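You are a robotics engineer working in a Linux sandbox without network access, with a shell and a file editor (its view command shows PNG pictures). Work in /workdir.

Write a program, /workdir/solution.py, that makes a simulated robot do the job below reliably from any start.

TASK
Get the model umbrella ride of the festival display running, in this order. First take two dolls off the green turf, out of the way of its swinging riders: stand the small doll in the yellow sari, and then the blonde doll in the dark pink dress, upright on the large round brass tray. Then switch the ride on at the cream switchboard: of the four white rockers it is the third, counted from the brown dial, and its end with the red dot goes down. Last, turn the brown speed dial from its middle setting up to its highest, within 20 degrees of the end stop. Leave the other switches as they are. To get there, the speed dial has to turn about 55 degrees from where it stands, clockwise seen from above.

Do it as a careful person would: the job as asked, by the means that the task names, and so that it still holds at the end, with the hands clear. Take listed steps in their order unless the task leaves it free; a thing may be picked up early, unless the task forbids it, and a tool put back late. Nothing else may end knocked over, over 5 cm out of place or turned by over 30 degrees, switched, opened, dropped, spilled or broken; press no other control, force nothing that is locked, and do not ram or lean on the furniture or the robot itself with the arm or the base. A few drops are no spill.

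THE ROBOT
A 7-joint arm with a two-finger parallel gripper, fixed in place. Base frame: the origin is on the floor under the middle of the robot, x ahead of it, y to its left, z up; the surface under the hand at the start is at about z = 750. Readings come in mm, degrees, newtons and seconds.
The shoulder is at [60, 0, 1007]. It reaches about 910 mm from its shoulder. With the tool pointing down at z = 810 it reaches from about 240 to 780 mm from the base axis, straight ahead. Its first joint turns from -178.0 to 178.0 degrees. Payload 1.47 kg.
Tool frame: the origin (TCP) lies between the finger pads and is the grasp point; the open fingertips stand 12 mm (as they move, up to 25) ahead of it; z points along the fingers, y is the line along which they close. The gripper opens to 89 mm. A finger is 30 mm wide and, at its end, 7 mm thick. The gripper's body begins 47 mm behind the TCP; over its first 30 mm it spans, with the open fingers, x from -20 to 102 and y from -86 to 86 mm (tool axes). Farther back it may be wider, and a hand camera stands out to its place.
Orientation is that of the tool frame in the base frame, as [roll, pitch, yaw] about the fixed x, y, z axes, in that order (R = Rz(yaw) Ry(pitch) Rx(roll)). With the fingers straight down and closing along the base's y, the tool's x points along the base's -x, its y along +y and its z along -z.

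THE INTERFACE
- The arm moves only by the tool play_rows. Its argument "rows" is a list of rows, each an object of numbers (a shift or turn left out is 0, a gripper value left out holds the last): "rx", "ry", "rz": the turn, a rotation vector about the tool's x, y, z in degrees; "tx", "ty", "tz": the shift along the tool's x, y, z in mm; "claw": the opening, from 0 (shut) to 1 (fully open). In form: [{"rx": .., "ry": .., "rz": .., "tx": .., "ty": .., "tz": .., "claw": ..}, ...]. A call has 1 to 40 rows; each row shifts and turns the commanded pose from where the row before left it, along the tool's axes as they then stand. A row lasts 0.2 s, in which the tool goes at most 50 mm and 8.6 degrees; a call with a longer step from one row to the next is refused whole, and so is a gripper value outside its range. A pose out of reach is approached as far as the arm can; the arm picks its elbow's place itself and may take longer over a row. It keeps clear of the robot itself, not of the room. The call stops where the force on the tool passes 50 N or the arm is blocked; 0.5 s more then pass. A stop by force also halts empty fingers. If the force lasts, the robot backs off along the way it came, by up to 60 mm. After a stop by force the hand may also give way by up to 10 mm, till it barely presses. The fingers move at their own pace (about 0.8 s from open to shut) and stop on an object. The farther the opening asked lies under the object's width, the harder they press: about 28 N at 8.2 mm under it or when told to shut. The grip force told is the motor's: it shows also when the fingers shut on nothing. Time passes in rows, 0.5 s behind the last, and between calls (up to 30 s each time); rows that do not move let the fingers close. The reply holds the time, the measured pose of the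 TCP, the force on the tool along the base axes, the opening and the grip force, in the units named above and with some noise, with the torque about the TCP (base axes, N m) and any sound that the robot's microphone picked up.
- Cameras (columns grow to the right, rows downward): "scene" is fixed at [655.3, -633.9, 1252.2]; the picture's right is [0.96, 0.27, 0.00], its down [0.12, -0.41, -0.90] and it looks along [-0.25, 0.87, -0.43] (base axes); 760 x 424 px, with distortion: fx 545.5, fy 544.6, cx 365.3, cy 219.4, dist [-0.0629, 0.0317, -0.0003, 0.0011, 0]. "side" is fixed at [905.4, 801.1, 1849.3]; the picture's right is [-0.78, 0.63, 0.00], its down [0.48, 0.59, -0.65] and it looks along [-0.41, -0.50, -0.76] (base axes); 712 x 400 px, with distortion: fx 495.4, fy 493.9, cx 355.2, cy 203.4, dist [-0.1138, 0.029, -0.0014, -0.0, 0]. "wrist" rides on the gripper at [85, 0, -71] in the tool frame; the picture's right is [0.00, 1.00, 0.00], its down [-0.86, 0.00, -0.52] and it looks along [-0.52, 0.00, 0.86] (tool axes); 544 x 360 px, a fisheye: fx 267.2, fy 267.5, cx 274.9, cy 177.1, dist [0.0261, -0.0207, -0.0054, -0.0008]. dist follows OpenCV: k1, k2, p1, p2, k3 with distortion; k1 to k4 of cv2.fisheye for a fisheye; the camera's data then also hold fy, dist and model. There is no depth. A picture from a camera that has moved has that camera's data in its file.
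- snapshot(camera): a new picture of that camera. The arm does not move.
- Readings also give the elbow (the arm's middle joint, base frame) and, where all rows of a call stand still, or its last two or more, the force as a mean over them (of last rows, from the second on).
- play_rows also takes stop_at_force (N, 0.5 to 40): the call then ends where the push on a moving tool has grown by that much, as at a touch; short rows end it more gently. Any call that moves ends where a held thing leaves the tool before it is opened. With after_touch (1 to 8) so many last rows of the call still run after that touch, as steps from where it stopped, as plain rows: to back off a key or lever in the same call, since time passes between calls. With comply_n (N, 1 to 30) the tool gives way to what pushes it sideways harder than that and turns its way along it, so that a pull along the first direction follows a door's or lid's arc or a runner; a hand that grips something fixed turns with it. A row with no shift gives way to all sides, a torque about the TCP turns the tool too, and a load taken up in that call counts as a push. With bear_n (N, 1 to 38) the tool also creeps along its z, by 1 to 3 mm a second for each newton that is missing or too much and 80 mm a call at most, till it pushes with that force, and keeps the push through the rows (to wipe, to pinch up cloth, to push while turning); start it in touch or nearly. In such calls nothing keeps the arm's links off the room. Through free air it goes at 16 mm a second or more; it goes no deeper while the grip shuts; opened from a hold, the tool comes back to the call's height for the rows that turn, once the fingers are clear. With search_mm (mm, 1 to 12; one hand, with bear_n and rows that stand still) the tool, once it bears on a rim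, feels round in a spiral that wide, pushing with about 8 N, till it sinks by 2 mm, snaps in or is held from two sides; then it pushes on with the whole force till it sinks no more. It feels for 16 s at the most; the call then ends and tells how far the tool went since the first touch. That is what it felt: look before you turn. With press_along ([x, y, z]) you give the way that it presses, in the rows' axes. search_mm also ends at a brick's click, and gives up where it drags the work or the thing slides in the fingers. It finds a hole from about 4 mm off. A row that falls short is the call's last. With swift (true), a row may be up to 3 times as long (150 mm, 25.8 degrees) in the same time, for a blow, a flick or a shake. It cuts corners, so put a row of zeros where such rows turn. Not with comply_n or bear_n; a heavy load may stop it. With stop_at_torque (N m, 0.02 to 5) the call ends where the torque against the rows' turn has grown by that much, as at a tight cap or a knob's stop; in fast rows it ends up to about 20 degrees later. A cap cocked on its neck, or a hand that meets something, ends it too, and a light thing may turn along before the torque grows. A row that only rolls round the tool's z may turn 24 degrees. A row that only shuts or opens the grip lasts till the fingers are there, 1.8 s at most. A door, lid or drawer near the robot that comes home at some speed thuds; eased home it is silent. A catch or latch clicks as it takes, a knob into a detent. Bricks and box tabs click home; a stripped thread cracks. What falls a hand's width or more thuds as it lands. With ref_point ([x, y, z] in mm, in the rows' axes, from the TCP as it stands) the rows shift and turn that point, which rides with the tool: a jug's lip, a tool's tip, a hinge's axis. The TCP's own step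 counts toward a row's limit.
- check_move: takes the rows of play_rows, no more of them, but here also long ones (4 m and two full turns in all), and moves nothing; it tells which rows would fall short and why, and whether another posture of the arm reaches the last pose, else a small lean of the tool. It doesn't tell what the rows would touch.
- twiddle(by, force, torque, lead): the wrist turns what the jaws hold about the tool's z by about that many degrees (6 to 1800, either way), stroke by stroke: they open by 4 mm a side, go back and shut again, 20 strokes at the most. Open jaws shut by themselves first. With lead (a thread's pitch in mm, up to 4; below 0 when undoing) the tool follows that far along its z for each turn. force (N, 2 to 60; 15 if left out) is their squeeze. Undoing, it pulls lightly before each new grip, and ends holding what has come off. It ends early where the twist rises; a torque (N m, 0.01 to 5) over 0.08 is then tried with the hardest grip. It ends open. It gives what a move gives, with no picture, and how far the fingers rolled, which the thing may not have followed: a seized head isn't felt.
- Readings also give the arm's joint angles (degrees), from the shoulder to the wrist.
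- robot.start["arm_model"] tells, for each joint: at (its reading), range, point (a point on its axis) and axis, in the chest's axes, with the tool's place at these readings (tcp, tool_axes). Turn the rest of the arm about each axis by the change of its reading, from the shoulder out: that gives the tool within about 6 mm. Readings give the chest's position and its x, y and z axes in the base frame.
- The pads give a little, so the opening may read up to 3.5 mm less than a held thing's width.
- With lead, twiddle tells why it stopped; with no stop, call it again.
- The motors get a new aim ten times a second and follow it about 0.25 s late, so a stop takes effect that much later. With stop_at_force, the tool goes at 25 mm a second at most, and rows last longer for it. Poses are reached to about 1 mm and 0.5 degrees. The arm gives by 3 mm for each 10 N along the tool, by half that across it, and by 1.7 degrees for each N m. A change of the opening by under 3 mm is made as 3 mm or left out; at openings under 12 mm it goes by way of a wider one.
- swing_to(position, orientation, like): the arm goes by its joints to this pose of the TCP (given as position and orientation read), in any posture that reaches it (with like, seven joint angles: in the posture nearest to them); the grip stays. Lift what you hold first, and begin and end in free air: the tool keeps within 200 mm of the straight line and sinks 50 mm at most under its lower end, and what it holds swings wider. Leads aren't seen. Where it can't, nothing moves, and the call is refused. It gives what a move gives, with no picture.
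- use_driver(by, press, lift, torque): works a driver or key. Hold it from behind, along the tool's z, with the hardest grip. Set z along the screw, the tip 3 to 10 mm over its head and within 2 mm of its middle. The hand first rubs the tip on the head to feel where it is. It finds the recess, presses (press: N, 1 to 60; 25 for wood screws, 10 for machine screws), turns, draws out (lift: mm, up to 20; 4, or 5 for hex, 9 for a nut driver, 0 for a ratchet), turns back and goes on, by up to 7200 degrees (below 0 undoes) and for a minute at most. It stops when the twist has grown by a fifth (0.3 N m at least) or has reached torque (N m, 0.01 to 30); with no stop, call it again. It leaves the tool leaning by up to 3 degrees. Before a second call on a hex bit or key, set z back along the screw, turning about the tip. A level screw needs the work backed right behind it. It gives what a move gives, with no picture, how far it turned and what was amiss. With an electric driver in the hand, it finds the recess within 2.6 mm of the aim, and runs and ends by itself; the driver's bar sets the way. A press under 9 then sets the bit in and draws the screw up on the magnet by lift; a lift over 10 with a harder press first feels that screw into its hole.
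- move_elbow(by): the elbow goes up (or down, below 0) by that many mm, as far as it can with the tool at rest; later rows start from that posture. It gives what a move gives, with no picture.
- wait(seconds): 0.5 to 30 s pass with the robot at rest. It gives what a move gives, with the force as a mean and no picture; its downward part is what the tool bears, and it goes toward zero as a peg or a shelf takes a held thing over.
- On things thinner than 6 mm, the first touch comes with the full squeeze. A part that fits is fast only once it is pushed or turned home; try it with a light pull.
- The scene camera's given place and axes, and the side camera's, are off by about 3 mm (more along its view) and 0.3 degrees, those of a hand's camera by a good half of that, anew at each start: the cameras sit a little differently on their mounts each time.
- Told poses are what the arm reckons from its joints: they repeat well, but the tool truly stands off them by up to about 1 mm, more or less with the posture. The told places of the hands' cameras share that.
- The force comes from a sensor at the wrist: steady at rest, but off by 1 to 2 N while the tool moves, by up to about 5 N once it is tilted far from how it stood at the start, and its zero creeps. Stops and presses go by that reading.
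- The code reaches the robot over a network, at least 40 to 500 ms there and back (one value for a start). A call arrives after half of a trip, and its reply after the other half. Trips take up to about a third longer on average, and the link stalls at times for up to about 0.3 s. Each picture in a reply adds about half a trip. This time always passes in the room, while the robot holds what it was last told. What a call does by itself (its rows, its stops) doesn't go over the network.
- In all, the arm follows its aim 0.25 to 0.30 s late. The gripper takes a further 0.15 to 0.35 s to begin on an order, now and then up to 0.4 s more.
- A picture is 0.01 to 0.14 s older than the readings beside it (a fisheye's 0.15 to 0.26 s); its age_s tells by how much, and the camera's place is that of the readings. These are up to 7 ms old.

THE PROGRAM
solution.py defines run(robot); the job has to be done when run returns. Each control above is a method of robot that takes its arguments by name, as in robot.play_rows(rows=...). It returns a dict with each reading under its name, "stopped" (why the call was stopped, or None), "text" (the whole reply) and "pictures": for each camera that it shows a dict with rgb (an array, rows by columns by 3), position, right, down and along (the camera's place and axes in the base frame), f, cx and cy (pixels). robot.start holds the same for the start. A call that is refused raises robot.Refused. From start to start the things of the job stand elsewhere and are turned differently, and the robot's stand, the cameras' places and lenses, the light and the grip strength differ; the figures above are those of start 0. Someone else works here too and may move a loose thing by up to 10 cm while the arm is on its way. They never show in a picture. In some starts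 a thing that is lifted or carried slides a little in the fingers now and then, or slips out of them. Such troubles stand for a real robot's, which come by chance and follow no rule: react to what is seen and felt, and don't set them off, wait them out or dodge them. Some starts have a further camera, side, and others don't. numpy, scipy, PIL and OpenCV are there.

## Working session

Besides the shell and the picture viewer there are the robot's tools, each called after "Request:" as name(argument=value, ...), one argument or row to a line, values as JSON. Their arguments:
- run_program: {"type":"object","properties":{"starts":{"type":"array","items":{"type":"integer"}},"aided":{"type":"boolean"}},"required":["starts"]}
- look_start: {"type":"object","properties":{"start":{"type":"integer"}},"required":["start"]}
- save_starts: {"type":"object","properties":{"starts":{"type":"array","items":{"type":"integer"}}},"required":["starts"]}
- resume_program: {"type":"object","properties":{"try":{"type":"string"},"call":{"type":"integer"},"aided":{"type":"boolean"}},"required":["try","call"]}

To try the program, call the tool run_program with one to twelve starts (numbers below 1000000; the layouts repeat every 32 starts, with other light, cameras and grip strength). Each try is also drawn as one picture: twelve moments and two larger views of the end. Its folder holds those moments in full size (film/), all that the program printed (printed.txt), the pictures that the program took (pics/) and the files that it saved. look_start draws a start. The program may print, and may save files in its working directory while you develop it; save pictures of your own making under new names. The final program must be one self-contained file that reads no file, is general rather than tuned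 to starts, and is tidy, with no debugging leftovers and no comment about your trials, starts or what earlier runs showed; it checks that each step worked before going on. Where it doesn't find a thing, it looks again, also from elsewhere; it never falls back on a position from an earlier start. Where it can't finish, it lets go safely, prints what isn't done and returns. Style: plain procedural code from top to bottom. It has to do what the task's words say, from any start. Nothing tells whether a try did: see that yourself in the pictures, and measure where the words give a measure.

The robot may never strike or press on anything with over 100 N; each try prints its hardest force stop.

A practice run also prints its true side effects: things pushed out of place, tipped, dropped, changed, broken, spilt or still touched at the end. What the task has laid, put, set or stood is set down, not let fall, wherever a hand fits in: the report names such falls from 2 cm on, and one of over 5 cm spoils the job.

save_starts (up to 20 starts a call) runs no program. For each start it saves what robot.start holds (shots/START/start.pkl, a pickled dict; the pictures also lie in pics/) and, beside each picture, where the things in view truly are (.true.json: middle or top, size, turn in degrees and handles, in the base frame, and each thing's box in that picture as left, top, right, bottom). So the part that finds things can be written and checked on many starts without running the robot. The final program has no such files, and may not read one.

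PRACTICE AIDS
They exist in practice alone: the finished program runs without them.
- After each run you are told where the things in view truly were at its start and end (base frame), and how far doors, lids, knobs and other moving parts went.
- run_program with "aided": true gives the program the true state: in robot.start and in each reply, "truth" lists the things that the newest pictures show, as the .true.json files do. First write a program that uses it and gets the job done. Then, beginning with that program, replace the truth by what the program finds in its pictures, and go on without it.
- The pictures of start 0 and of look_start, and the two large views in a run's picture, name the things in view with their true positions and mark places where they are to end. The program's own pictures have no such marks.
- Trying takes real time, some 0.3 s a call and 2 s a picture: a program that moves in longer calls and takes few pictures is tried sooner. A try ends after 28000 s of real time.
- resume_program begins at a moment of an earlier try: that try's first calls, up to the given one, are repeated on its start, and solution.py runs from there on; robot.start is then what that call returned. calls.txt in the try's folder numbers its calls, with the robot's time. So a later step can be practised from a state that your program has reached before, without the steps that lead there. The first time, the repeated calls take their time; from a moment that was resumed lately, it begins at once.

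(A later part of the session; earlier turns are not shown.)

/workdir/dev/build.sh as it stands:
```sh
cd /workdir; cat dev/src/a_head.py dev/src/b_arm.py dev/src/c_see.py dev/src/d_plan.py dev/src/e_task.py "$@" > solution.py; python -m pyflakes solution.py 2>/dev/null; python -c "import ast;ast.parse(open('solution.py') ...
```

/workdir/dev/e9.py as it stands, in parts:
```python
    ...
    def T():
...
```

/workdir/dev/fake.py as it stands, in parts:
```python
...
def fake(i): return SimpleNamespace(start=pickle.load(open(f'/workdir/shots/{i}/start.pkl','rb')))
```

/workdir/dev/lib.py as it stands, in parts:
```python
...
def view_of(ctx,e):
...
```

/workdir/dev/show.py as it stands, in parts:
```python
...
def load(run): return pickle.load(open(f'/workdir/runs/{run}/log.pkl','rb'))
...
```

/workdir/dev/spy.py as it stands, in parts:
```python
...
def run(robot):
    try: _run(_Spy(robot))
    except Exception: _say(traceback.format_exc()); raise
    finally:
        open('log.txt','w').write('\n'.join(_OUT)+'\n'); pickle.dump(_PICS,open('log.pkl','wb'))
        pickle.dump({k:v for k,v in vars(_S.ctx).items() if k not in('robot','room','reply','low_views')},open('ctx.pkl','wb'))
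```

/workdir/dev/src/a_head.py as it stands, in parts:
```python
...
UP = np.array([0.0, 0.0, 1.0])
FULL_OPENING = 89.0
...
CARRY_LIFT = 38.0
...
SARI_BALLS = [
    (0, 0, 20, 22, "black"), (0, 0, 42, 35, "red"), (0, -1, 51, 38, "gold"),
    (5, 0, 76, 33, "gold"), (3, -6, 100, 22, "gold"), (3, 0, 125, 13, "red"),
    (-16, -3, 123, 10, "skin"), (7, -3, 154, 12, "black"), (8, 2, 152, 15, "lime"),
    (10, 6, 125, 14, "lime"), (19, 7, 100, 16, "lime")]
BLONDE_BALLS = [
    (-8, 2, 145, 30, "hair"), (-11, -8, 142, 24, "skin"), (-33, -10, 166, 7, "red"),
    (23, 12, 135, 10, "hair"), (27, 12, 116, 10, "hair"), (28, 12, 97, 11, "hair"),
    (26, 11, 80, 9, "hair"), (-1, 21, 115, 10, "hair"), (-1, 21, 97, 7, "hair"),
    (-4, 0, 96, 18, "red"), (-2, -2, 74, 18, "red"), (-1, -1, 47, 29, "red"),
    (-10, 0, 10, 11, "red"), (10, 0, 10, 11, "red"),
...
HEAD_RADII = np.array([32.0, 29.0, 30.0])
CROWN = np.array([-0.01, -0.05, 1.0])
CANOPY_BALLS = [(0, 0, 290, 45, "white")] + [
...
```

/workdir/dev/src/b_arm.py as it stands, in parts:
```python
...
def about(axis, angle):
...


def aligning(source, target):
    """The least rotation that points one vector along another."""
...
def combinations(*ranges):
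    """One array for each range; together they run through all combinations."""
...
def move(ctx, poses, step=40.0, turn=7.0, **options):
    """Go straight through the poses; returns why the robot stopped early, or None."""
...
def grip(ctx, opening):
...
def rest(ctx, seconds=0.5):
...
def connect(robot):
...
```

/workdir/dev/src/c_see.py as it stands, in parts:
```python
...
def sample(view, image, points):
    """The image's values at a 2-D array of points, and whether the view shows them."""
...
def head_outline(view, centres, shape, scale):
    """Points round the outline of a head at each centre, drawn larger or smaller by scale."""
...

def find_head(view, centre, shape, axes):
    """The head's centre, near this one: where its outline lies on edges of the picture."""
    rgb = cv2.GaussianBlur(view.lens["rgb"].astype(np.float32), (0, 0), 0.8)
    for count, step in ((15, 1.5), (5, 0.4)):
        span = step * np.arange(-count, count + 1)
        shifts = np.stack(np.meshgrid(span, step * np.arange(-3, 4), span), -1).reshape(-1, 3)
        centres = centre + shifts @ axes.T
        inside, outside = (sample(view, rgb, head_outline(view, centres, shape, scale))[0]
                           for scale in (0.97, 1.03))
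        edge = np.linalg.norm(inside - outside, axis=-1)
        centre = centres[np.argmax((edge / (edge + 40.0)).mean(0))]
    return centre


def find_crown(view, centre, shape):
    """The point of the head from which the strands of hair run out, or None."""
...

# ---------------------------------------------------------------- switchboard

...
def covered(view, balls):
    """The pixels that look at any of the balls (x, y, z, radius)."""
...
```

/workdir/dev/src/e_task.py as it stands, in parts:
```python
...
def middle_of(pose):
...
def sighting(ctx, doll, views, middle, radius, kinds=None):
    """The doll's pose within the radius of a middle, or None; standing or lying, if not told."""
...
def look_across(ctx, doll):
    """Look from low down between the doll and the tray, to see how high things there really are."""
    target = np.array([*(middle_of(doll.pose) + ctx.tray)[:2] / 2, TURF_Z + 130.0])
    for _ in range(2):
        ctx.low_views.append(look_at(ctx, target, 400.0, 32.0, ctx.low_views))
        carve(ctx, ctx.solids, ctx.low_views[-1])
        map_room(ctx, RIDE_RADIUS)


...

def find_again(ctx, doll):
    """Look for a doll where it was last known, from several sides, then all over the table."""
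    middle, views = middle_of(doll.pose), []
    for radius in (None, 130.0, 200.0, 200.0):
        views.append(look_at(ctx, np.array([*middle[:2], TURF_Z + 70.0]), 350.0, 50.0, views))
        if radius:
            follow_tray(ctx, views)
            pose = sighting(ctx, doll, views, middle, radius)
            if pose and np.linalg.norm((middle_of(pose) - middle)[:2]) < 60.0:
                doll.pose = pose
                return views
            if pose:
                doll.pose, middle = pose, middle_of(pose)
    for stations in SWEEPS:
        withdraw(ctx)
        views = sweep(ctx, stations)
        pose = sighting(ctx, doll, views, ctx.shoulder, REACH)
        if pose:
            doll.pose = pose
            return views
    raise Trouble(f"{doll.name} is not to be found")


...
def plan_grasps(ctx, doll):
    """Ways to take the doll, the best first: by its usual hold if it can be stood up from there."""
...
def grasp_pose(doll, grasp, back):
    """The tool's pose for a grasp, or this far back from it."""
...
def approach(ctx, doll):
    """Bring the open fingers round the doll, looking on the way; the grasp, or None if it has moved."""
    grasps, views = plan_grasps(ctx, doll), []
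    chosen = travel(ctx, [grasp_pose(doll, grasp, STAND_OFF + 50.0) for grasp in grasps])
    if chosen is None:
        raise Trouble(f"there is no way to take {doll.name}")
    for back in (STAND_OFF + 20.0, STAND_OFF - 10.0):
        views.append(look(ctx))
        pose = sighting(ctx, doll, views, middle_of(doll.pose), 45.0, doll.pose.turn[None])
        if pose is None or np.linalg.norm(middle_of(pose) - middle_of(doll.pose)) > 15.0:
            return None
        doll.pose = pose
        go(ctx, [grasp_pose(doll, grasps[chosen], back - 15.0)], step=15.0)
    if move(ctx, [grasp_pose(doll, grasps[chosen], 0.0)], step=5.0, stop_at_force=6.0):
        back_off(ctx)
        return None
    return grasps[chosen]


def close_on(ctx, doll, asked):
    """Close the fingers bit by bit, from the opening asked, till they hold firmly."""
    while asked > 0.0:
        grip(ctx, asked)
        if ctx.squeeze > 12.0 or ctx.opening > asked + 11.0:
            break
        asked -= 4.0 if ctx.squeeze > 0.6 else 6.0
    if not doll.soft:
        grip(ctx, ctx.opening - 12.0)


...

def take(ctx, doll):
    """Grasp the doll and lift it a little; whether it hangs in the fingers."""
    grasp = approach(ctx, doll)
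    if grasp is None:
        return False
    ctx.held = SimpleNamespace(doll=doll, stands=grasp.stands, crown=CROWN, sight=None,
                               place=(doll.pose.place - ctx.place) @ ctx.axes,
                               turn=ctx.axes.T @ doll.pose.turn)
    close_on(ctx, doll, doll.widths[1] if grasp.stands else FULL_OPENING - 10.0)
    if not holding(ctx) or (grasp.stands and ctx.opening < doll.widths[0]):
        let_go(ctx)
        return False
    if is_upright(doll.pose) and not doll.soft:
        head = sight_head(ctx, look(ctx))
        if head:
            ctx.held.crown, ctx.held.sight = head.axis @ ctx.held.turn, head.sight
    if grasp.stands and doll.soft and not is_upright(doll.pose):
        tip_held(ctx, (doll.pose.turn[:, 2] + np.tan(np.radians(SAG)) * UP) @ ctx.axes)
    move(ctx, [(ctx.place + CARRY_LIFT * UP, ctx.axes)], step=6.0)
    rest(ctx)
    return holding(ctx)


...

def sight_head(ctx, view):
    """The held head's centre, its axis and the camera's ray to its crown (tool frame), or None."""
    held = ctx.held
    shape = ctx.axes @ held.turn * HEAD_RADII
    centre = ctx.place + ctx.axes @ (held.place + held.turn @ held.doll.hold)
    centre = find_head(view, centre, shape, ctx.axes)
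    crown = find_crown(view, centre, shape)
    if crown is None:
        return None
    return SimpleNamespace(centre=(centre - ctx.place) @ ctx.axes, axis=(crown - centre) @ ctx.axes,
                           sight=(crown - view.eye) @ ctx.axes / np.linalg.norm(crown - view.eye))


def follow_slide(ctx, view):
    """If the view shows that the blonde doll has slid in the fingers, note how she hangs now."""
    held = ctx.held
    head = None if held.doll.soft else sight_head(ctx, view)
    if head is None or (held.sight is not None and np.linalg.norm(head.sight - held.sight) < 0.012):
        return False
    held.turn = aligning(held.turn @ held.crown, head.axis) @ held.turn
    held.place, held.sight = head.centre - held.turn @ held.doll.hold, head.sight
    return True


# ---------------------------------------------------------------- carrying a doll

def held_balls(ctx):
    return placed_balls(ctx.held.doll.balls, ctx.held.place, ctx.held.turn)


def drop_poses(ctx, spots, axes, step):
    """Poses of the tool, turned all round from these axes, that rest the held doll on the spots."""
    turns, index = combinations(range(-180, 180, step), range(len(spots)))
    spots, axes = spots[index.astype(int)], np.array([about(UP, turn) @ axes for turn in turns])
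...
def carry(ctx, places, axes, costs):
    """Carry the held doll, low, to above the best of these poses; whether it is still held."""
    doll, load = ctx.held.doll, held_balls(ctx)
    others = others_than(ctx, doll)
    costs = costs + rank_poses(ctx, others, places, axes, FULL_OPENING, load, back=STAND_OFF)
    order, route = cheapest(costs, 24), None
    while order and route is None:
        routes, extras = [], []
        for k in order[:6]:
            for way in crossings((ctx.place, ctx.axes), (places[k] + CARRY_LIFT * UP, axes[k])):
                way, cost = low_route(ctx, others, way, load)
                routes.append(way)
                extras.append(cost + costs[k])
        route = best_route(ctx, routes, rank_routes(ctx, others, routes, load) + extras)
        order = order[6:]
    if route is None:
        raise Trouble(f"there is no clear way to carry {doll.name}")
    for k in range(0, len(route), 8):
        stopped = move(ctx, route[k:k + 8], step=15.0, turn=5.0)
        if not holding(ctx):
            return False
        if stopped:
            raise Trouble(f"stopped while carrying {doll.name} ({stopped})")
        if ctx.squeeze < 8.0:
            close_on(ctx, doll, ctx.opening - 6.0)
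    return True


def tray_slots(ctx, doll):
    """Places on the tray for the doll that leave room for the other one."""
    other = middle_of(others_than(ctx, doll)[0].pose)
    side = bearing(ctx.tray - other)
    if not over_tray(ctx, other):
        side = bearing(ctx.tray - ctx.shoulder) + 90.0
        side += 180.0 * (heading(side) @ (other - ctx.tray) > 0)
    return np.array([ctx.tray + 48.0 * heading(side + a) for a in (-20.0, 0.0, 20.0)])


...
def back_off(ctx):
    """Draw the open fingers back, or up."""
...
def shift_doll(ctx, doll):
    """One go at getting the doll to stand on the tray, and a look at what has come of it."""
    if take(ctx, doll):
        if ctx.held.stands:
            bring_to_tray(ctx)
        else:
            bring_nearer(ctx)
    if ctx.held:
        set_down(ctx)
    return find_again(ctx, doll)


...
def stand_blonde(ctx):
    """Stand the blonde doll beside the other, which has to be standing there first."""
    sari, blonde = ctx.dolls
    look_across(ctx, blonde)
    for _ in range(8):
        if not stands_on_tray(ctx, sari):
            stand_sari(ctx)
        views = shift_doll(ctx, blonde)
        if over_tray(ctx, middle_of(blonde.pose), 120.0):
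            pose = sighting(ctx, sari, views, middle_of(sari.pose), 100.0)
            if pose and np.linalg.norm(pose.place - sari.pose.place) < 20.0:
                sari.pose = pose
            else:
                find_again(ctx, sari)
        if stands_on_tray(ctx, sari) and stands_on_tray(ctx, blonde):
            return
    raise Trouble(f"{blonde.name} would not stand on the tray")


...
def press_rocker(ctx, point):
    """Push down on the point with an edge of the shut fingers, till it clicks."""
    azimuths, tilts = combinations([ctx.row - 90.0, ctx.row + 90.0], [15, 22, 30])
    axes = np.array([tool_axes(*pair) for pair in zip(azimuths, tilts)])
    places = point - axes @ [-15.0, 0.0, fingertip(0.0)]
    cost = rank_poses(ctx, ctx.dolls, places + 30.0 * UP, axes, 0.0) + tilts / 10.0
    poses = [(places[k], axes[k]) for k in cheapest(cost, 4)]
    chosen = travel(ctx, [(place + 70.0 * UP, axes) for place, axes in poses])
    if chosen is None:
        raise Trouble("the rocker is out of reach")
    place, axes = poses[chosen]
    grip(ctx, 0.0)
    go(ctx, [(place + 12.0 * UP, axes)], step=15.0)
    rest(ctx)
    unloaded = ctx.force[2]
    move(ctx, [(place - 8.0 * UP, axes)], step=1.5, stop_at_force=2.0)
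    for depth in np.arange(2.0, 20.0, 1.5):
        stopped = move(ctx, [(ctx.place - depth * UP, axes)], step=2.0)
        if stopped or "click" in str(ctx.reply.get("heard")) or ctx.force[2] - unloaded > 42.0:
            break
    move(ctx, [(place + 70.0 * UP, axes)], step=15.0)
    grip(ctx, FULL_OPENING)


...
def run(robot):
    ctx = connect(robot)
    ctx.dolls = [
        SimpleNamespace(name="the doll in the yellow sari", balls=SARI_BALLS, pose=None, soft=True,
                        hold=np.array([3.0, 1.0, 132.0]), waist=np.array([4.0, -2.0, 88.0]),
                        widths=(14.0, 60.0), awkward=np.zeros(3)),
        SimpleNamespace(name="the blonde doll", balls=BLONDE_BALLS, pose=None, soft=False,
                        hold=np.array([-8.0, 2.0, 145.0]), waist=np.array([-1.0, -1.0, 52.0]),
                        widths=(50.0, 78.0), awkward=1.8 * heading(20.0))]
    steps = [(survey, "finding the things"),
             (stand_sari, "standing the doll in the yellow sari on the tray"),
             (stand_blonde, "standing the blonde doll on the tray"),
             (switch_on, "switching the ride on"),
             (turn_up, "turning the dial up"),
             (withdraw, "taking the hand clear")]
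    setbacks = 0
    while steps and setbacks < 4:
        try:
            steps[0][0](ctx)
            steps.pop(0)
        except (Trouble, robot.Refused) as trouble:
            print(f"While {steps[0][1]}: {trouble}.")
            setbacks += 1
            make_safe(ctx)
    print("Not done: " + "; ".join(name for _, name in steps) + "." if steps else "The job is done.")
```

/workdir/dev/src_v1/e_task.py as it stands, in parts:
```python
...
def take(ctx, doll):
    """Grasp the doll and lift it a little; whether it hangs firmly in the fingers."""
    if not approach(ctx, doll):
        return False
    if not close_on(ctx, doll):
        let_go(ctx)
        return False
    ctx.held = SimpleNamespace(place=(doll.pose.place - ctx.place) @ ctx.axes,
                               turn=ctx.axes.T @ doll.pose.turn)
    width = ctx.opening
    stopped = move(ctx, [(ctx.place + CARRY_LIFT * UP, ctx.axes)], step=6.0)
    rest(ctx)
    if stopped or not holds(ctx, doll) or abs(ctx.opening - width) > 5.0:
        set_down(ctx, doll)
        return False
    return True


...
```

```bash
cd /workdir/dev; python - <<'E'
def sub(f,a,b):
    s=open('src/'+f).read(); assert s.count(a)==1,(f,a[:50],s.count(a)); open('src/'+f,'w').write(s.replace(a,b))
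def between(f,a,b,new):
    s=open('src/'+f).read(); i=s.index(a); j=s.index(b,i); open('src/'+f,'w').write(s[:i]+new+s[j:])
between('c_see.py','def find_head(','# ---------------------------------------------------------------- switchboard','''def find_crown(view, centre):
    """The camera's ray to where the hair of the head near this centre runs out from, or None."""
    grey = np.log(view.lens["rgb"].mean(-1) + 20.0)
    down, right = np.gradient(ndimage.gaussian_filter(grey, 0.8) - ndimage.gaussian_filter(grey, 3.0))
    slope, span = right + 1j * down, np.arange(-40, 41)
    strength = np.abs(slope) ** 2 / (np.abs(slope) ** 2 + 1e-5)
    spoke = span + 1j * span[:, None]
    weight = ((np.abs(spoke) > 3) & (np.abs(spoke) < 40)) / (np.abs(spoke) + 8)
    score = sum(cv2.filter2D(strength * wave(order * np.angle(slope)), -1,
                             weight * wave(order * np.angle(1j * spoke)))
                for order in (2, 4, 6) for wave in (np.cos, np.sin))
    ray, score = peak(view.rays, score * covered(view, [(*centre, 30.0)]) / weight.sum())
    return ray if score > 0.35 else None


def find_head(view, centres, shape):
    """Of these centres, the one at which the head's outline lies best on edges of the picture."""
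    rgb = cv2.GaussianBlur(view.lens["rgb"].astype(np.float32), (0, 0), 0.8)
    inside, outside = (sample(view, rgb, head_outline(view, centres, shape, scale))[0]
                       for scale in (0.97, 1.03))
    edge = np.linalg.norm(inside - outside, axis=-1)
    return centres[np.argmax((edge / (edge + 40.0)).mean(0))]


''')
between('e_task.py','def sight_head(','# ---------------------------------------------------------------- carrying','''def sight_head(ctx, view):
    """The held head's centre, its axis and the camera's ray to its crown (tool frame), or None.

    Once the head has been seen in the fingers, its place across them is known.
    """
    held = ctx.held
    centre = held.place + held.turn @ held.doll.hold
    ray = find_crown(view, ctx.place + ctx.axes @ centre)
    if ray is None:
        return None
    ray, leans = ray @ ctx.axes, np.arange(-15.0, 15.1, 1.0)
    turns = Rotation.from_rotvec(combinations(leans, leans, [0]).T, degrees=True)
    axes = turns.apply(CROWN) @ held.turn.T
    centres = ctx.camera + np.arange(65.0, 111.0, 1.5)[:, None, None] * ray - axes
    fits = np.abs(centres[..., 1] - centre[1]) < (6.0 if held.sight is None else 0.6)
    if not fits.any():
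        return None
    best = find_head(view, ctx.place + centres[fits] @ ctx.axes.T, ctx.axes @ held.turn * HEAD_RADII)
    return SimpleNamespace(centre=centres[fits][best], axis=axes[np.nonzero(fits)[1][best]], sight=ray)


def follow_slide(ctx, view):
    """If the view shows that the blonde doll has slid in the fingers, note how she hangs now."""
    held = ctx.held
    head = None if held.doll.soft else sight_head(ctx, view)
    if head is None or (held.sight is not None and np.linalg.norm(head.sight - held.sight) < 0.016):
        return False
    held.turn = aligning(held.turn @ held.crown, head.axis) @ held.turn
    held.place, held.sight = head.centre - held.turn @ held.doll.hold, head.sight
    return True


''')
sub('c_see.py','''    """Of these centres, the one at which the head's outline lies best on edges of the picture."""''','''    """Index of the centre at which the head's outline lies best on edges of the picture."""''')
sub('c_see.py','return centres[np.argmax((edge / (edge + 40.0)).mean(0))]','return np.argmax((edge / (edge + 40.0)).mean(0))')
sub('a_head.py','CROWN = np.array([-0.01, -0.05, 1.0])','CROWN = np.array([-0.3, -1.5, 30.0])')
sub('e_task.py','''            ctx.held.crown, ctx.held.sight = head.axis @ ctx.held.turn, head.sight
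''','''            ctx.held.crown, ctx.held.sight = head.axis @ ctx.held.turn, head.sight
            ctx.held.place = head.centre - ctx.held.turn @ doll.hold
''')
E
cat > t17.py <<'E'
from lib2 import *
cases=pickle.load(open('/tmp/heads.pkl','rb')); ctx=connect(fake(0))
doll=SimpleNamespace(hold=np.array([-8.,2,145]),soft=False)
_p=peak
def peak(a,s):
    r=_p(a,s); globals()['SC']=r[1]; return r
for run,E in cases:
    out=[]
    for k,e in enumerate(E[:3]):
        v=view_of(ctx,e); t0=time.time()
        if k==0:
            turn=e['axes'].T@about(UP,e['t']['yaw']); ctx.held=SimpleNamespace(doll=doll,turn=turn,place=-turn@doll.hold,sight=None,crown=CROWN)
            h=h0=sight_head(ctx,v); ctx.held.sight=h.sight; ctx.held.place=h.centre-turn@doll.hold
            out.append(f"t{e['t']['tilt']} c{h.centre.round(1).tolist()} crown{(h.axis@turn).round(1).tolist()[:2]} s{SC:.2f} {time.time()-t0:.1f}s")
        else:
            h=sight_head(ctx,v); d=Rotation.from_matrix(aligning(h0.axis,h.axis)).as_rotvec(degrees=True)
            out.append(f"t{e['t']['tilt']} ds{np.linalg.norm(h.sight-h0.sight):.3f} rot{d.round().astype(int).tolist()} dc{(h.centre-h0.centre).round().astype(int).tolist()} s{SC:.2f}")
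    print(run,' | '.join(out))
E
python t17.py
```

```text
Traceback (most recent call last):
  File "/workdir/dev/t17.py", line 14, in <module>
    out.append(f"t{e['t']['tilt']} c{h.centre.round(1).tolist()} crown{(h.axis@turn).round(1).tolist()[:2]} s{SC:.2f} {time.time()-t0:.1f}s")
                                                                                                              ^^
NameError: name 'SC' is not defined
```

```bash
cd /workdir/dev; sed -i 's/^_p=peak/import lib\n_p=peak/; s/^for run,E in cases:/lib.peak=peak\nfor run,E in cases:/' t17.py; python t17.py
```

```text
017_start2 t2 c[-0.1, -1.8, -0.5] crown[-1.9, -1.0] s1.23 0.5s | t2 ds0.004 rot[1, -2, 0] dc[0, -1, -2] s1.39
017_start6 t2 c[-2.7, -3.1, 1.7] crown[0.2, -1.5] s1.23 0.4s | t2 ds0.002 rot[-1, 2, 0] dc[1, 0, 1] s1.26
017_start7 t2 c[-0.7, -1.2, 1.6] crown[-1.3, -1.0] s0.80 0.4s | t8 ds0.072 rot[3, -9, 3] dc[-7, 0, 7] s0.94 | t3 ds0.072 rot[3, -9, 3] dc[-7, -1, 7] s0.93
018_start2 t2 c[-0.1, -2.0, -0.2] crown[-1.3, -1.0] s1.29 0.4s | t2 ds0.006 rot[0, -1, 0] dc[1, 0, -1] s1.32
018_start3 t1 c[-2.3, 0.9, 6.9] crown[-0.8, 0.6] s1.38 0.5s | t6 ds0.113 rot[-1, 3, -1] dc[-9, 0, -3] s1.34 | t4 ds0.113 rot[-1, 4, -1] dc[-8, 0, -4] s1.33
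018_start5 t1 c[-2.8, 3.0, 2.2] crown[0.2, -1.0] s1.19 0.4s | t1 ds0.005 rot[0, 1, 0] dc[0, -1, 0] s1.20 | t4 ds0.006 rot[0, 1, 0] dc[0, -1, 0] s1.10
018_start8 t2 c[-0.4, -1.1, 0.1] crown[0.7, -0.5] s0.84 0.4s | t2 ds0.004 rot[-1, 2, 0] dc[0, 1, 2] s1.21 | t9 ds0.001 rot[-1, 3, 0] dc[1, 1, 1] s1.18
019_start0 t2 c[-1.8, -1.6, 2.4] crown[-0.8, -0.5] s1.15 0.4s | t2 ds0.003 rot[-1, -1, -1] dc[-1, 1, 0] s1.28
019_start10 t1 c[-1.9, 2.9, 2.5] crown[0.7, -0.5] s1.01 0.3s | t2 ds0.004 rot[1, 1, 0] dc[-1, 0, 1] s1.05 | t3 ds0.005 rot[0, -1, 0] dc[0, 0, 0] s1.08
019_start11 t1 c[-4.2, -1.4, 4.9] crown[-0.8, -2.0] s1.49 0.4s | t1 ds0.002 rot[0, 0, 0] dc[0, 0, 0] s1.49
019_start12 t1 c[-2.8, 0.2, 2.2] crown[0.2, -0.5] s1.29 0.4s | t4 ds0.049 rot[2, 3, 4] dc[-3, 0, 0] s1.13 | t2 ds0.048 rot[2, 3, 3] dc[-3, 0, -1] s1.11
019_start13 t1 c[-2.8, -1.3, 5.2] crown[-0.3, -2.5] s1.44 0.5s | t0 ds0.002 rot[1, 0, 1] dc[0, 0, 0] s1.49
019_start9 t3 c[-0.1, 0.8, 0.3] crown[0.7, -0.5] s1.04 0.4s | t4 ds0.006 rot[2, -1, 1] dc[0, -1, 0] s1.08
```

```bash
cd /workdir/dev; cat > ed.py <<'E'
def sub(f,a,b):
    s=open('/workdir/dev/src/'+f).read(); assert s.count(a)==1,(f,a[:50],s.count(a)); open('/workdir/dev/src/'+f,'w').write(s.replace(a,b))
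def between(f,a,b,new):
    s=open('/workdir/dev/src/'+f).read(); i=s.index(a); j=s.index(b,i); open('/workdir/dev/src/'+f,'w').write(s[:i]+new+s[j:])
E
python - <<'E'
from ed import *
sub('a_head.py','CROWN = np.array([-0.3, -1.5, 30.0])','CROWN = np.array([-0.4, -1.1, 30.0])')
sub('c_see.py','return ray if score > 0.35 else None','return ray if score > 0.5 else None')
sub('e_task.py','< 0.016):','< 0.014):')
between('e_task.py','def close_on(','def take(','''def close_on(ctx, opening):
    """Close the fingers bit by bit from this opening till they bear, then tell them to shut."""
    while opening > 0.0:
        grip(ctx, opening)
        if ctx.squeeze > 12.0:
            break
        opening -= 5.0 if ctx.squeeze > 0.6 else 7.0
    grip(ctx, 0.0)


def holding(ctx):
    return ctx.opening > 8.0 and ctx.squeeze > 1.5


''')
sub('e_task.py','close_on(ctx, doll, doll.widths[1] if grasp.stands else FULL_OPENING - 10.0)','close_on(ctx, doll.widths[1] if grasp.stands else FULL_OPENING - 10.0)')
sub('e_task.py','''    move(ctx, [(ctx.place + CARRY_LIFT * UP, ctx.axes)], step=6.0)
    rest(ctx)
    return holding(ctx)
''','''    stopped = move(ctx, [(ctx.place + CARRY_LIFT * UP, ctx.axes)], step=6.0)
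    rest(ctx)
    return holding(ctx) and not stopped
''')
between('e_task.py','    for k in range(0, len(route), 8):','def tray_slots','''    return not move(ctx, route, step=15.0, turn=5.0) and holding(ctx)


''')
sub('e_task.py','''    if move(ctx, [grasp_pose(doll, grasps[chosen], 0.0)], step=5.0, stop_at_force=6.0):
        back_off(ctx)
        return None
''','''    for _ in range(2):
        if move(ctx, [grasp_pose(doll, grasps[chosen], 0.0)], step=5.0, stop_at_force=6.0):
            back_off(ctx)
            return None
''')
sub('e_task.py','grasps, views = plan_grasps(ctx, doll), []','grasps, views = plan_grasps(ctx, doll), list(doll.views)')
sub('e_task.py','''                doll.pose = pose
                return views
            if pose:''','''                doll.pose, doll.views = pose, views
                return
            if pose:''')
sub('e_task.py','''        if pose:
            doll.pose = pose
            return views
''','''        if pose:
            doll.pose, doll.views = pose, views
            return
''')
sub('e_task.py','    return find_again(ctx, doll)\n','    find_again(ctx, doll)\n')
sub('e_task.py','views = shift_doll(ctx, blonde)','shift_doll(ctx, blonde)')
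sub('e_task.py','sighting(ctx, sari, views, middle_of(sari.pose), 100.0)','sighting(ctx, sari, blonde.views, middle_of(sari.pose), 100.0)')
sub('e_task.py','balls=SARI_BALLS, pose=None, soft=True,','balls=SARI_BALLS, pose=None, views=[], soft=True,')
sub('e_task.py','balls=BLONDE_BALLS, pose=None, soft=False,','balls=BLONDE_BALLS, pose=None, views=[], soft=False,')
sub('e_task.py','stopped = move(ctx, [(ctx.place - depth * UP, axes)], step=2.0)','stopped = move(ctx, [(ctx.place - depth * UP, axes)], step=1.0)')
E
sed -i "s/        pickle.dump({k:v for k,v in vars(_S.ctx)/        for d in _S.ctx.dolls: d.views=[]\n&/" spy.py; sh build.sh dev/spy.py
cat > /workdir/dev/sm.sh <<'E'
# short summary of runs
for r in "$@"; do sh /workdir/dev/lg.sh $r 'sighting\|close_on\|approach -> g\|read_dial\|twist\|press_r\|ride_t\|w=0.0\|set_down\|sight_head' | sed 's/ J\[[^]]*\]//; s/the force on the tool changed by as much as/touch/; s/heard=None//; s/ the commanded//; s/ F=\[[^]]*\]//; s/ tcp\[[^]]*\]//' | cut -c1-135; done
E
```

```text
(no output)
```

Request:
run_program(
  starts=[13,11,1,14,15,16],
  aided=true,
)

```text
start 13: the program ran to its end; ended at 508 s after 266 calls; force stops 0; side effects: none; picture: runs/021_start13/film.png
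truly, at the start (base frame, mm): yellow sari doll middle [534.0, 527.0, 841.0], turned 179.0 degrees; large brass tray middle [368.0, 57.0, 760.0], turned -6.0 degrees; blonde doll middle [898.0, -74.0, 842.0], turned -110.0 degrees; umbrella switch middle [574.0, -132.0, 802.0], turned to -0.0 degrees (shut 0.0, open 24.0); speed dial middle [575.0, -293.0, 813.0], turned to 60.0 degrees (shut 0.0, open 120.0); sponge middle [300.0, -340.0, 766.0]; carousel switch middle [574.0, -179.0, 802.0], turned to -0.0 degrees (shut 0.0, open 24.0); lights switch middle [576.0, -226.0, 802.0], turned to 24.0 degrees (shut 0.0, open 24.0)
truly, at the end (base frame, mm): yellow sari doll middle [374.0, 100.0, 839.0], turned 52.0 degrees; large brass tray middle [368.0, 57.0, 760.0], turned -6.0 degrees; blonde doll middle [366.0, 6.0, 840.0], turned 108.0 degrees; umbrella switch middle [576.0, -132.0, 802.0], turned to 24.0 degrees (shut 0.0, open 24.0); speed dial middle [575.0, -293.0, 813.0], turned to 113.9 degrees (shut 0.0, open 120.0); blonde doll's right arm middle [390.0, -20.0, 844.0], turned to 42.3 degrees (shut 0.0, open 130.0); carousel switch middle [574.0, -179.0, 802.0], turned to -0.0 degrees (shut 0.0, open 24.0); lights switch middle [576.0, -226.0, 802.0], turned to 24.0 degrees (shut 0.0, open 24.0); swing switch middle [574.0, -85.0, 802.0], turned to -0.0 degrees (shut 0.0, open 24.0); blonde doll's left arm middle [361.0, 28.0, 839.0], turned to 0.2 degrees (shut 0.0, open 130.0)
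truly, parts that move: umbrella switch turns from 0 (shut) to 24 (open) degrees: -0 at the start, -0 to 24 on the way, 24 at the end; speed dial turns from 0 (shut) to 120 (open) degrees: 60 at the start, 60 to 114.2 on the way, 113.9 at the end; carousel switch turns from 0 (shut) to 24 (open) degrees: -0 at the start, -0 to -0 on the way, -0 at the end; lights switch turns from 0 (shut) to 24 (open) degrees: 24 at the start, 24 to 24 on the way, 24 at the end; spray bottle trigger turns from 0 (shut) to 20 (open) degrees: -0 at the start, -0 to -0 on the way, -0 at the end; swing switch turns from 0 (shut) to 24 (open) degrees: -0 at the start, -0 to -0 on the way, -0 at the end; canopy tassel turns from -60 (shut) to 60 (open) degrees: 0 at the start, 0 to 0 on the way, 0 at the end; umbrella ride canopy turns from 0 (shut) to 360 (open) degrees: -0 at the start, -0 to 3120.4 on the way, 3120.4 at the end
The job is done.

start 11: the program ran to its end; ended at 346 s after 182 calls; force stops 1, the hardest at 50 N; side effects: none; picture: runs/021_start11/film.png
truly, at the start (base frame, mm): yellow sari doll middle [683.0, 171.0, 841.0], turned 97.0 degrees; large brass tray middle [337.0, 98.0, 760.0], turned -122.0 degrees; blonde doll middle [893.0, -22.0, 842.0], turned 71.0 degrees; umbrella switch middle [574.0, -332.0, 802.0], turned to -0.0 degrees (shut 0.0, open 24.0); speed dial middle [575.0, -493.0, 813.0], turned to 60.0 degrees (shut 0.0, open 120.0); small potted plant middle [573.0, 52.0, 825.0], turned -90.0 degrees; umbrella ride canopy middle [812.0, 119.0, 1041.0], turned to -0.0 degrees (shut 0.0, open 360.0); rose-frocked doll rider middle [756.0, 78.0, 868.0], turned to -0.0 degrees (shut -70.0, open 70.0); blue-frocked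 doll rider middle [756.0, 159.0, 868.0], turned to -0.0 degrees (shut -70.0, open 70.0); canopy tassel middle [851.0, 176.0, 1008.0], turned to -0.0 degrees (shut -60.0, open 60.0); canopy tassel middle [876.0, 144.0, 1008.0], turned to 0.0 degrees (shut -60.0, open 60.0)
truly, at the end (base frame, mm): yellow sari doll middle [330.0, 135.0, 839.0], turned 71.0 degrees; large brass tray middle [337.0, 98.0, 760.0], turned -122.0 degrees; blonde doll middle [344.0, 53.0, 840.0], turned 131.0 degrees; umbrella switch middle [575.0, -332.0, 802.0], turned to 24.0 degrees (shut 0.0, open 24.0); speed dial middle [575.0, -493.0, 813.0], turned to 114.0 degrees (shut 0.0, open 120.0); swing switch middle [574.0, -285.0, 802.0], turned to -0.0 degrees (shut 0.0, open 24.0); carousel switch middle [574.0, -379.0, 802.0], turned to -0.0 degrees (shut 0.0, open 24.0); lights switch middle [575.0, -426.0, 802.0], turned to 24.0 degrees (shut 0.0, open 24.0)
truly, parts that move: umbrella switch turns from 0 (shut) to 24 (open) degrees: -0 at the start, -0 to 24 on the way, 24 at the end; speed dial turns from 0 (shut) to 120 (open) degrees: 60 at the start, 60 to 114 on the way, 114 at the end; umbrella ride canopy turns from 0 (shut) to 360 (open) degrees: -0 at the start, -0 to 3005.4 on the way, 3005.4 at the end; rose-frocked doll rider turns from -70 (shut) to 70 (open) degrees: -0 at the start, -0 to 8.2 on the way, 3.2 at the end; blue-frocked doll rider turns from -70 (shut) to 70 (open) degrees: -0 at the start, -0 to 8.4 on the way, 3.2 at the end; canopy tassel turns from -60 (shut) to 60 (open) degrees: -0 at the start, -0 to -0 on the way, -0 at the end; canopy tassel turns from -60 (shut) to 60 (open) degrees: 0 at the start, 0 to 0 on the way, 0 at the end; swing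 switch turns from 0 (shut) to 24 (open) degrees: -0 at the start, -0 to -0 on the way, -0 at the end
The job is done.

start 1: the program ran to its end; ended at 306 s after 185 calls; force stops 0; side effects: none; picture: runs/021_start1/film.png
truly, at the start (base frame, mm): yellow sari doll middle [656.0, 614.0, 841.0], turned -142.0 degrees; large brass tray middle [317.0, 358.0, 760.0], turned 5.0 degrees; blonde doll middle [849.0, 289.0, 842.0], turned 164.0 degrees; umbrella switch middle [574.0, 68.0, 802.0], turned to -0.0 degrees (shut 0.0, open 24.0); speed dial middle [575.0, -93.0, 813.0], turned to 60.0 degrees (shut 0.0, open 120.0); lights switch middle [576.0, -26.0, 802.0], turned to 24.0 degrees (shut 0.0, open 24.0); carousel switch middle [574.0, 21.0, 802.0], turned to -0.0 degrees (shut 0.0, open 24.0); sponge middle [300.0, -140.0, 766.0]; ride switchboard plug middle [596.0, -370.0, 835.0], turned -90.0 degrees; ride switchboard cord middle [569.0, -274.0, 765.0]; spray bottle trigger middle [412.0, -485.0, 975.0], turned to -0.0 degrees (shut 0.0, open 20.0); swing switch middle [575.0, 115.0, 802.0], turned to -0.0 degrees (shut 0.0, open 24.0); spray bottle middle [400.0, -450.0, 885.0], turned 110.0 degrees
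truly, at the end (base frame, mm): yellow sari doll middle [285.0, 390.0, 839.0], turned 169.0 degrees; large brass tray middle [317.0, 358.0, 760.0], turned 5.0 degrees; blonde doll middle [347.0, 322.0, 840.0], turned -30.0 degrees; umbrella switch middle [576.0, 68.0, 802.0], turned to 24.0 degrees (shut 0.0, open 24.0); speed dial middle [575.0, -93.0, 813.0], turned to 114.3 degrees (shut 0.0, open 120.0); lights switch middle [576.0, -26.0, 802.0], turned to 24.0 degrees (shut 0.0, open 24.0); carousel switch middle [574.0, 21.0, 802.0], turned to -0.0 degrees (shut 0.0, open 24.0); swing switch middle [575.0, 115.0, 802.0], turned to -0.0 degrees (shut 0.0, open 24.0)
truly, parts that move: umbrella switch turns from 0 (shut) to 24 (open) degrees: -0 at the start, -0 to 24 on the way, 24 at the end; speed dial turns from 0 (shut) to 120 (open) degrees: 60 at the start, 60 to 114.4 on the way, 114.3 at the end; lights switch turns from 0 (shut) to 24 (open) degrees: 24 at the start, 24 to 24 on the way, 24 at the end; carousel switch turns from 0 (shut) to 24 (open) degrees: -0 at the start, -0 to -0 on the way, -0 at the end; spray bottle trigger turns from 0 (shut) to 20 (open) degrees: -0 at the start, -0 to -0 on the way, -0 at the end; swing switch turns from 0 (shut) to 24 (open) degrees: -0 at the start, -0 to -0 on the way, -0 at the end; umbrella ride canopy turns from 0 (shut) to 360 (open) degrees: -0 at the start, -0 to 1511.3 on the way, 1511.3 at the end; rose-frocked doll rider turns from -70 (shut) to 70 (open) degrees: -0 at the start, -1.1 to 3.4 on the way, 3.2 at the end
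The job is done.

start 14: the program ran to its end; ended at 324 s after 187 calls; force stops 0; side effects: none; picture: runs/021_start14/film.png
truly, at the start (base frame, mm): yellow sari doll middle [632.0, 391.0, 841.0], turned 23.0 degrees; large brass tray middle [341.0, 211.0, 760.0], turned 138.0 degrees; blonde doll middle [909.0, -87.0, 842.0], turned 149.0 degrees; umbrella switch middle [574.0, -132.0, 802.0], turned to -0.0 degrees (shut 0.0, open 24.0); speed dial middle [575.0, -293.0, 813.0], turned to 60.0 degrees (shut 0.0, open 120.0); small potted plant middle [573.0, 176.0, 825.0], turned -90.0 degrees; swing switch middle [574.0, -85.0, 802.0], turned to -0.0 degrees (shut 0.0, open 24.0)
truly, at the end (base frame, mm): yellow sari doll middle [321.0, 259.0, 839.0], turned -59.0 degrees; large brass tray middle [341.0, 211.0, 760.0], turned 138.0 degrees; blonde doll middle [361.0, 171.0, 840.0], turned -46.0 degrees; umbrella switch middle [575.0, -132.0, 802.0], turned to 24.0 degrees (shut 0.0, open 24.0); speed dial middle [575.0, -293.0, 813.0], turned to 113.5 degrees (shut 0.0, open 120.0); carousel switch middle [574.0, -179.0, 802.0], turned to -0.0 degrees (shut 0.0, open 24.0); lights switch middle [575.0, -226.0, 802.0], turned to 24.0 degrees (shut 0.0, open 24.0); swing switch middle [574.0, -85.0, 802.0], turned to -0.0 degrees (shut 0.0, open 24.0)
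truly, parts that move: umbrella switch turns from 0 (shut) to 24 (open) degrees: -0 at the start, -0 to 24 on the way, 24 at the end; speed dial turns from 0 (shut) to 120 (open) degrees: 60 at the start, 59.8 to 113.5 on the way, 113.5 at the end; swing switch turns from 0 (shut) to 24 (open) degrees: -0 at the start, -0 to -0 on the way, -0 at the end; lights switch turns from 0 (shut) to 24 (open) degrees: 24 at the start, 24 to 24 on the way, 24 at the end; spray bottle trigger turns from 0 (shut) to 20 (open) degrees: -0 at the start, -0 to -0 on the way, -0 at the end; carousel switch turns from 0 (shut) to 24 (open) degrees: -0 at the start, -0 to -0 on the way, -0 at the end; canopy tassel turns from -60 (shut) to 60 (open) degrees: 0 at the start, 0 to 0 on the way, 0 at the end; umbrella ride canopy turns from 0 (shut) to 360 (open) degrees: -0 at the start, -0 to 2722.4 on the way, 2722.4 at the end
The job is done.

start 15: the program ran to its end; ended at 308 s after 175 calls; force stops 0; side effects: none; picture: runs/021_start15/film.png
truly, at the start (base frame, mm): yellow sari doll middle [534.0, 639.0, 841.0], turned -57.0 degrees; large brass tray middle [379.0, 242.0, 760.0], turned 88.0 degrees; blonde doll middle [803.0, 123.0, 842.0], turned 18.0 degrees; umbrella switch middle [574.0, 68.0, 802.0], turned to -0.0 degrees (shut 0.0, open 24.0); speed dial middle [575.0, -93.0, 813.0], turned to 60.0 degrees (shut 0.0, open 120.0)
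truly, at the end (base frame, mm): yellow sari doll middle [369.0, 296.0, 839.0], turned -130.0 degrees; large brass tray middle [379.0, 242.0, 760.0], turned 88.0 degrees; blonde doll middle [414.0, 210.0, 840.0], turned 138.0 degrees; umbrella switch middle [576.0, 68.0, 802.0], turned to 24.0 degrees (shut 0.0, open 24.0); speed dial middle [575.0, -93.0, 813.0], turned to 114.1 degrees (shut 0.0, open 120.0); lights switch middle [576.0, -26.0, 802.0], turned to 24.0 degrees (shut 0.0, open 24.0); carousel switch middle [574.0, 21.0, 802.0], turned to -0.0 degrees (shut 0.0, open 24.0); blonde doll's right arm middle [450.0, 202.0, 849.0], turned to 61.9 degrees (shut 0.0, open 130.0); swing switch middle [575.0, 115.0, 802.0], turned to -0.0 degrees (shut 0.0, open 24.0)
truly, parts that move: umbrella switch turns from 0 (shut) to 24 (open) degrees: -0 at the start, -0 to 24 on the way, 24 at the end; speed dial turns from 0 (shut) to 120 (open) degrees: 60 at the start, 60 to 114.1 on the way, 114.1 at the end; lights switch turns from 0 (shut) to 24 (open) degrees: 24 at the start, 24 to 24 on the way, 24 at the end; carousel switch turns from 0 (shut) to 24 (open) degrees: -0 at the start, -0 to -0 on the way, -0 at the end; spray bottle trigger turns from 0 (shut) to 20 (open) degrees: -0 at the start, -0 to -0 on the way, -0 at the end; swing switch turns from 0 (shut) to 24 (open) degrees: -0 at the start, -0 to -0 on the way, -0 at the end; blonde doll's right arm turns from 0 (shut) to 130 (open) degrees: 62 at the start, 61.9 to 62 on the way, 61.9 at the end; canopy tassel turns from -60 (shut) to 60 (open) degrees: 0 at the start, 0 to 2.2 on the way, 2.2 at the end
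The job is done.

start 16: the program ran to its end; ended at 277 s after 174 calls; force stops 0; side effects: none; picture: runs/021_start16/film.png
truly, at the start (base frame, mm): yellow sari doll middle [726.0, 435.0, 841.0], turned 82.0 degrees; large brass tray middle [354.0, -22.0, 760.0], turned -67.0 degrees; blonde doll middle [769.0, -193.0, 842.0], turned 153.0 degrees; umbrella switch middle [574.0, -132.0, 802.0], turned to -0.0 degrees (shut 0.0, open 24.0); speed dial middle [575.0, -293.0, 813.0], turned to 60.0 degrees (shut 0.0, open 120.0); carousel switch middle [574.0, -179.0, 802.0], turned to -0.0 degrees (shut 0.0, open 24.0); lights switch middle [575.0, -226.0, 802.0], turned to 24.0 degrees (shut 0.0, open 24.0); swing switch middle [574.0, -85.0, 802.0], turned to -0.0 degrees (shut 0.0, open 24.0); blonde doll's left arm middle [750.0, -180.0, 841.0], turned to 6.0 degrees (shut 0.0, open 130.0); blonde doll's right arm middle [806.0, -192.0, 851.0], turned to 62.0 degrees (shut 0.0, open 130.0); small potted plant middle [668.0, 86.0, 825.0], turned -90.0 degrees; sponge middle [300.0, -340.0, 766.0]; ride switchboard cord middle [569.0, -474.0, 765.0]
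truly, at the end (base frame, mm): yellow sari doll middle [357.0, 30.0, 839.0], turned -9.0 degrees; large brass tray middle [354.0, -22.0, 760.0], turned -67.0 degrees; blonde doll middle [348.0, -71.0, 840.0], turned 17.0 degrees; umbrella switch middle [575.0, -132.0, 802.0], turned to 24.0 degrees (shut 0.0, open 24.0); speed dial middle [575.0, -293.0, 813.0], turned to 114.4 degrees (shut 0.0, open 120.0); blonde doll's right arm middle [322.0, -97.0, 849.0], turned to 61.9 degrees (shut 0.0, open 130.0); blonde doll's left arm middle [370.0, -67.0, 839.0], turned to 6.0 degrees (shut 0.0, open 130.0); carousel switch middle [574.0, -179.0, 802.0], turned to -0.0 degrees (shut 0.0, open 24.0); lights switch middle [575.0, -226.0, 802.0], turned to 24.0 degrees (shut 0.0, open 24.0); swing switch middle [574.0, -85.0, 802.0], turned to -0.0 degrees (shut 0.0, open 24.0)
truly, parts that move: umbrella switch turns from 0 (shut) to 24 (open) degrees: -0 at the start, -0 to 24 on the way, 24 at the end; speed dial turns from 0 (shut) to 120 (open) degrees: 60 at the start, 60 to 114.6 on the way, 114.4 at the end; carousel switch turns from 0 (shut) to 24 (open) degrees: -0 at the start, -0 to -0 on the way, -0 at the end; lights switch turns from 0 (shut) to 24 (open) degrees: 24 at the start, 24 to 24 on the way, 24 at the end; swing switch turns from 0 (shut) to 24 (open) degrees: -0 at the start, -0 to -0 on the way, -0 at the end; blonde doll's left arm turns from 0 (shut) to 130 (open) degrees: 6 at the start, 6 to 6 on the way, 6 at the end; blonde doll's right arm turns from 0 (shut) to 130 (open) degrees: 62 at the start, 61.9 to 62 on the way, 61.9 at the end; spray bottle trigger turns from 0 (shut) to 20 (open) degrees: -0 at the start, -0 to -0 on the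 way, -0 at the end
The job is done.
```

```bash
cd /workdir; sh dev/sm.sh 021_start13 021_start11 021_start1 021_start14 021_start15 021_start16; grep "limit at" runs/021_start11/log.txt | cut -c1-160
```

```text
== 021_start13
 87.5 ! call51 row 2: the held thing left the tool;  z=888.1 w=48.9 [ye 533,526,756 y-176 t0][bl 898,-74,756 y-110 t0]
 100.9 take -> True w23.1 g26.0 [ye 533,526,793 y-175 t0]
 109.8 carry -> True w23.1 g25.4 [ye 374,103,794 y50 t1]
 201.2 take -> True w58.5 g27.4 [bl 904,-75,794 y-89 t0]
 205.6 carry -> False w0.0 g21.1 [bl 839,-83,755 y-74 t5]
 273.6 take -> True w63.7 g26.9 [bl 951,-39,782 y-75 t89]
 290.8 carry -> True w60.8 g26.3 [bl 389,468,752 y44 t98]
 290.8 bring_nearer -> None w60.8 g26.3 [bl 389,468,752 y44 t98]
 295.2 ! call155 row 11: touch  z=798.4 w=60.8 [ye 375,100,754 y52 t0][bl 389,468,737 y44 t97]
 356.0 take -> True w58.8 g24.7 [bl 390,464,742 y34 t80]
 369.9 carry -> True w58.5 g24.9 [bl 364,33,780 y10 t10]
 371.2 follow_slide -> True [bl 363,33,779 y11 t11]
 381.3 carry -> True w58.5 g24.1 [bl 347,17,797 y119 t3]
 382.6 follow_tray -> True [bl 347,17,797 y119 t3]
 385.6 carry -> True w58.5 g23.6 [bl 334,25,796 y119 t3]
 386.9 follow_tray -> True [bl 334,25,796 y119 t3]
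 386.9 follow_slide -> True [bl 334,25,796 y119 t3]
 390.4 carry -> True w58.5 g24.1 [bl 364,8,795 y107 t2]
 391.8 follow_slide -> True [bl 364,8,795 y107 t2]
 399.4 ! call205 row 23: touch  z=908.7 w=58.5 [ye 374,100,754 y52 t0][bl 365,9,753 y107 t2]
== 021_start11
 113.9 take -> True w29.2 g23.9 [ye 687,173,793 y96 t2]
 122.3 carry -> True w29.2 g23.2 [ye 341,141,792 y52 t3]
 216.4 take -> True w59.6 g27.1 [bl 893,-22,793 y71 t0]
 230.0 carry -> True w59.6 g27.7 [bl 343,53,800 y131 t0]
 239.5 ! call121 row 24: touch  z=898.8 w=59.6 [ye 330,135,754 y71 t0][bl 343,53,754 y131 t0]
== 021_start1
 85.4 ! call54 row 1: the held thing left the tool;  z=888.5 w=45.8 [ye 658,613,755 y-140 t2][bl 849,289,756 y164 t0]
 88.6 take -> True w33.2 g21.2 [ye 661,612,791 y-138 t5]
 96.5 carry -> True w33.2 g21.1 [ye 289,393,790 y177 t5]
 175.6 ! call108 row 2: the held thing left the tool;  z=901.6 w=66.8 [ye 285,390,754 y169 t0][bl 849,289,756 y164 t0]
 182.9 take -> True w58.4 g25.0 [bl 860,289,776 y164 t10]
 195.0 carry -> True w58.4 g24.2 [bl 346,325,774 y-46 t11]
 196.1 follow_slide -> True [bl 347,325,774 y-46 t11]
 201.2 carry -> True w58.4 g24.8 [bl 350,323,797 y-31 t1]
 209.2 ! call125 row 24: touch  z=912.3 w=58.4 [ye 285,390,754 y169 t0][bl 348,323,754 y-31 t1]
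== 021_start14
 100.8 take -> True w30.4 g21.7 [ye 631,396,793 y21 t3]
 109.0 carry -> True w30.4 g21.8 [ye 329,259,793 y-54 t3]
 188.9 ! call110 row 2: the held thing left the tool;  z=901.1 w=58.4 [ye 321,259,754 y-59 t0][bl 909,-86,756 y149 t0]
 196.7 take -> True w58.4 g23.1 [bl 909,-87,793 y149 t0]
 210.4 carry -> True w58.4 g22.9 [bl 360,172,798 y-46 t0]
 218.9 ! call123 row 24: touch  z=898.8 w=58.4 [ye 321,259,754 y-59 t0][bl 361,172,754 y-46 t0]
== 021_start15
 102.6 take -> True w33.1 g22.5 [ye 533,639,792 y-58 t2]
 111.0 carry -> True w33.1 g23.7 [ye 369,289,793 y-133 t2]
 192.3 ! call108 row 2: the held thing left the tool;  z=901.1 w=60.0 [ye 369,296,754 y-130 t0][bl 802,126,755 y18 t2]
 200.8 take -> True w58.3 g26.6 [bl 802,127,793 y18 t3]
 208.3 carry -> True w58.3 g26.7 [bl 411,208,799 y138 t3]
 217.3 ! call120 row 24: touch  z=899.6 w=58.3 [ye 369,296,754 y-130 t0][bl 412,207,753 y138 t3]
== 021_start16
 77.5 ! call52 row 2: the held thing left the tool;  z=888.2 w=47.1 [ye 726,435,756 y82 t1][bl 769,-193,756 y153 t0]
 79.6 ! call53 row 2: the held thing left the tool;  z=888.0 w=49.8 [ye 724,435,755 y83 t2][bl 769,-193,756 y153 t0]
 83.8 take -> True w28.9 g25.4 [ye 724,432,792 y81 t7]
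 96.2 carry -> True w28.9 g25.3 [ye 370,26,793 y-8 t7]
 168.2 ! call106 row 2: the held thing left the tool;  z=901.5 w=58.5 [ye 357,30,754 y-9 t0][bl 768,-194,756 y153 t1]
 174.6 take -> True w58.5 g25.0 [bl 768,-194,793 y153 t1]
 184.1 carry -> True w58.5 g25.2 [bl 348,-68,798 y18 t1]
 192.1 ! call117 row 23: touch  z=899.7 w=58.5 [ye 357,30,754 y-9 t0][bl 348,-69,754 y18 t1]
 290.6   ! call149 row 4: the force on the tool passed its limit at 50 heard=click z=834.1 F=[0.2, 0.3, 0.1] w=0.0 [ye 330,135,754 y71 t0][bl 344,53,754 y131 t0
```

```bash
cd /workdir; grep -h "w=0.0" runs/01[5789]_*/log.txt runs/021_*/log.txt | sed 's/.*call\([0-9]*\).*heard=\([a-zA-Z]*\) z=\([0-9.]*\) F=\[[^,]*,[^,]*, \([-0-9.]*\)\].*/\1 \2 \3 \4/' | paste - - | head -30; cat > dev/e10.py <<'E'

def run(robot):
    r=robot.start; A=Rotation.from_euler("xyz", r["orientation"], degrees=True).as_matrix(); d=A.T@[0,0,-1]
    print(r['position'],r['wrist_force'])
    def down(mm,n,**k):
        r=robot.play_rows(rows=[dict(tx=d[0]*mm,ty=d[1]*mm,tz=d[2]*mm)]*n,**k); print(mm*n,r['position'][2],r['wrist_force'][2],r.get('heard'),r['stopped']); return r
    for n in (2,2,0,2,2,2,2): down(1.0 if n else 0,n or 1)
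E
sh dev/build.sh dev/e10.py; sed -n 143,150p runs/021_start11/calls.txt
```

```text
170 None 838.2 0.9	172 click 832.9 0.8
112 None 837.7 0.4	115 click 832.7 8.3
120 None 838.7 0.7	123 click 831.9 6.8
143 None 831.6 0.6	165 None 831.5 0.7
191 None 831.9 0.4	197 None 825.5 2.5
221 None 832.0 0.2	227 None 825.6 2.6
251 None 832.2 0.6	275 None 831.8 0.8
126 None 838.7 0.7	129 click 833.0 7.5
127 None 838.3 0.8	130 click 832.8 7.7
142 None 838.8 0.7	145 click 831.8 6.2
146 None 837.3 0.4	149 click 832.7 9.1
153 None 838.2 1.5	156 click 832.7 9.0
143 None 838.5 0.9	146 click 832.4 7.4
141 None 837.5 -0.1	144 click 832.4 7.3
152 None 837.8 1.0	154 click 833.2 2.4
178 None 837.9 -0.1	181 click 833.6 8.6
152 None 837.6 0.0	155 click 833.1 -0.1
454 None 838.2 0.5	457 click 833.4 7.3
172 None 839.3 0.2	175 click 833.7 7.1
153 None 838.4 1.1	155 click 833.1 0.4
146 None 838.0 0.0	149 click 834.1 0.1
114 None 954.3 0.4	230 None 838.1 1.1
233 click 833.4 10.3	151 None 837.9 0.5
154 click 833.1 9.9	142 None 837.4 0.6
145 click 832.8 9.7	139 None 838.0 0.8
141 click 833.0 0.8	
143 280.0 s play_rows
144 281.8 s play_rows
145 283.1 s wait
146 286.1 s play_rows
147 287.3 s play_rows
148 289.1 s play_rows
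149 290.6 s play_rows
150 292.5 s play_rows
```

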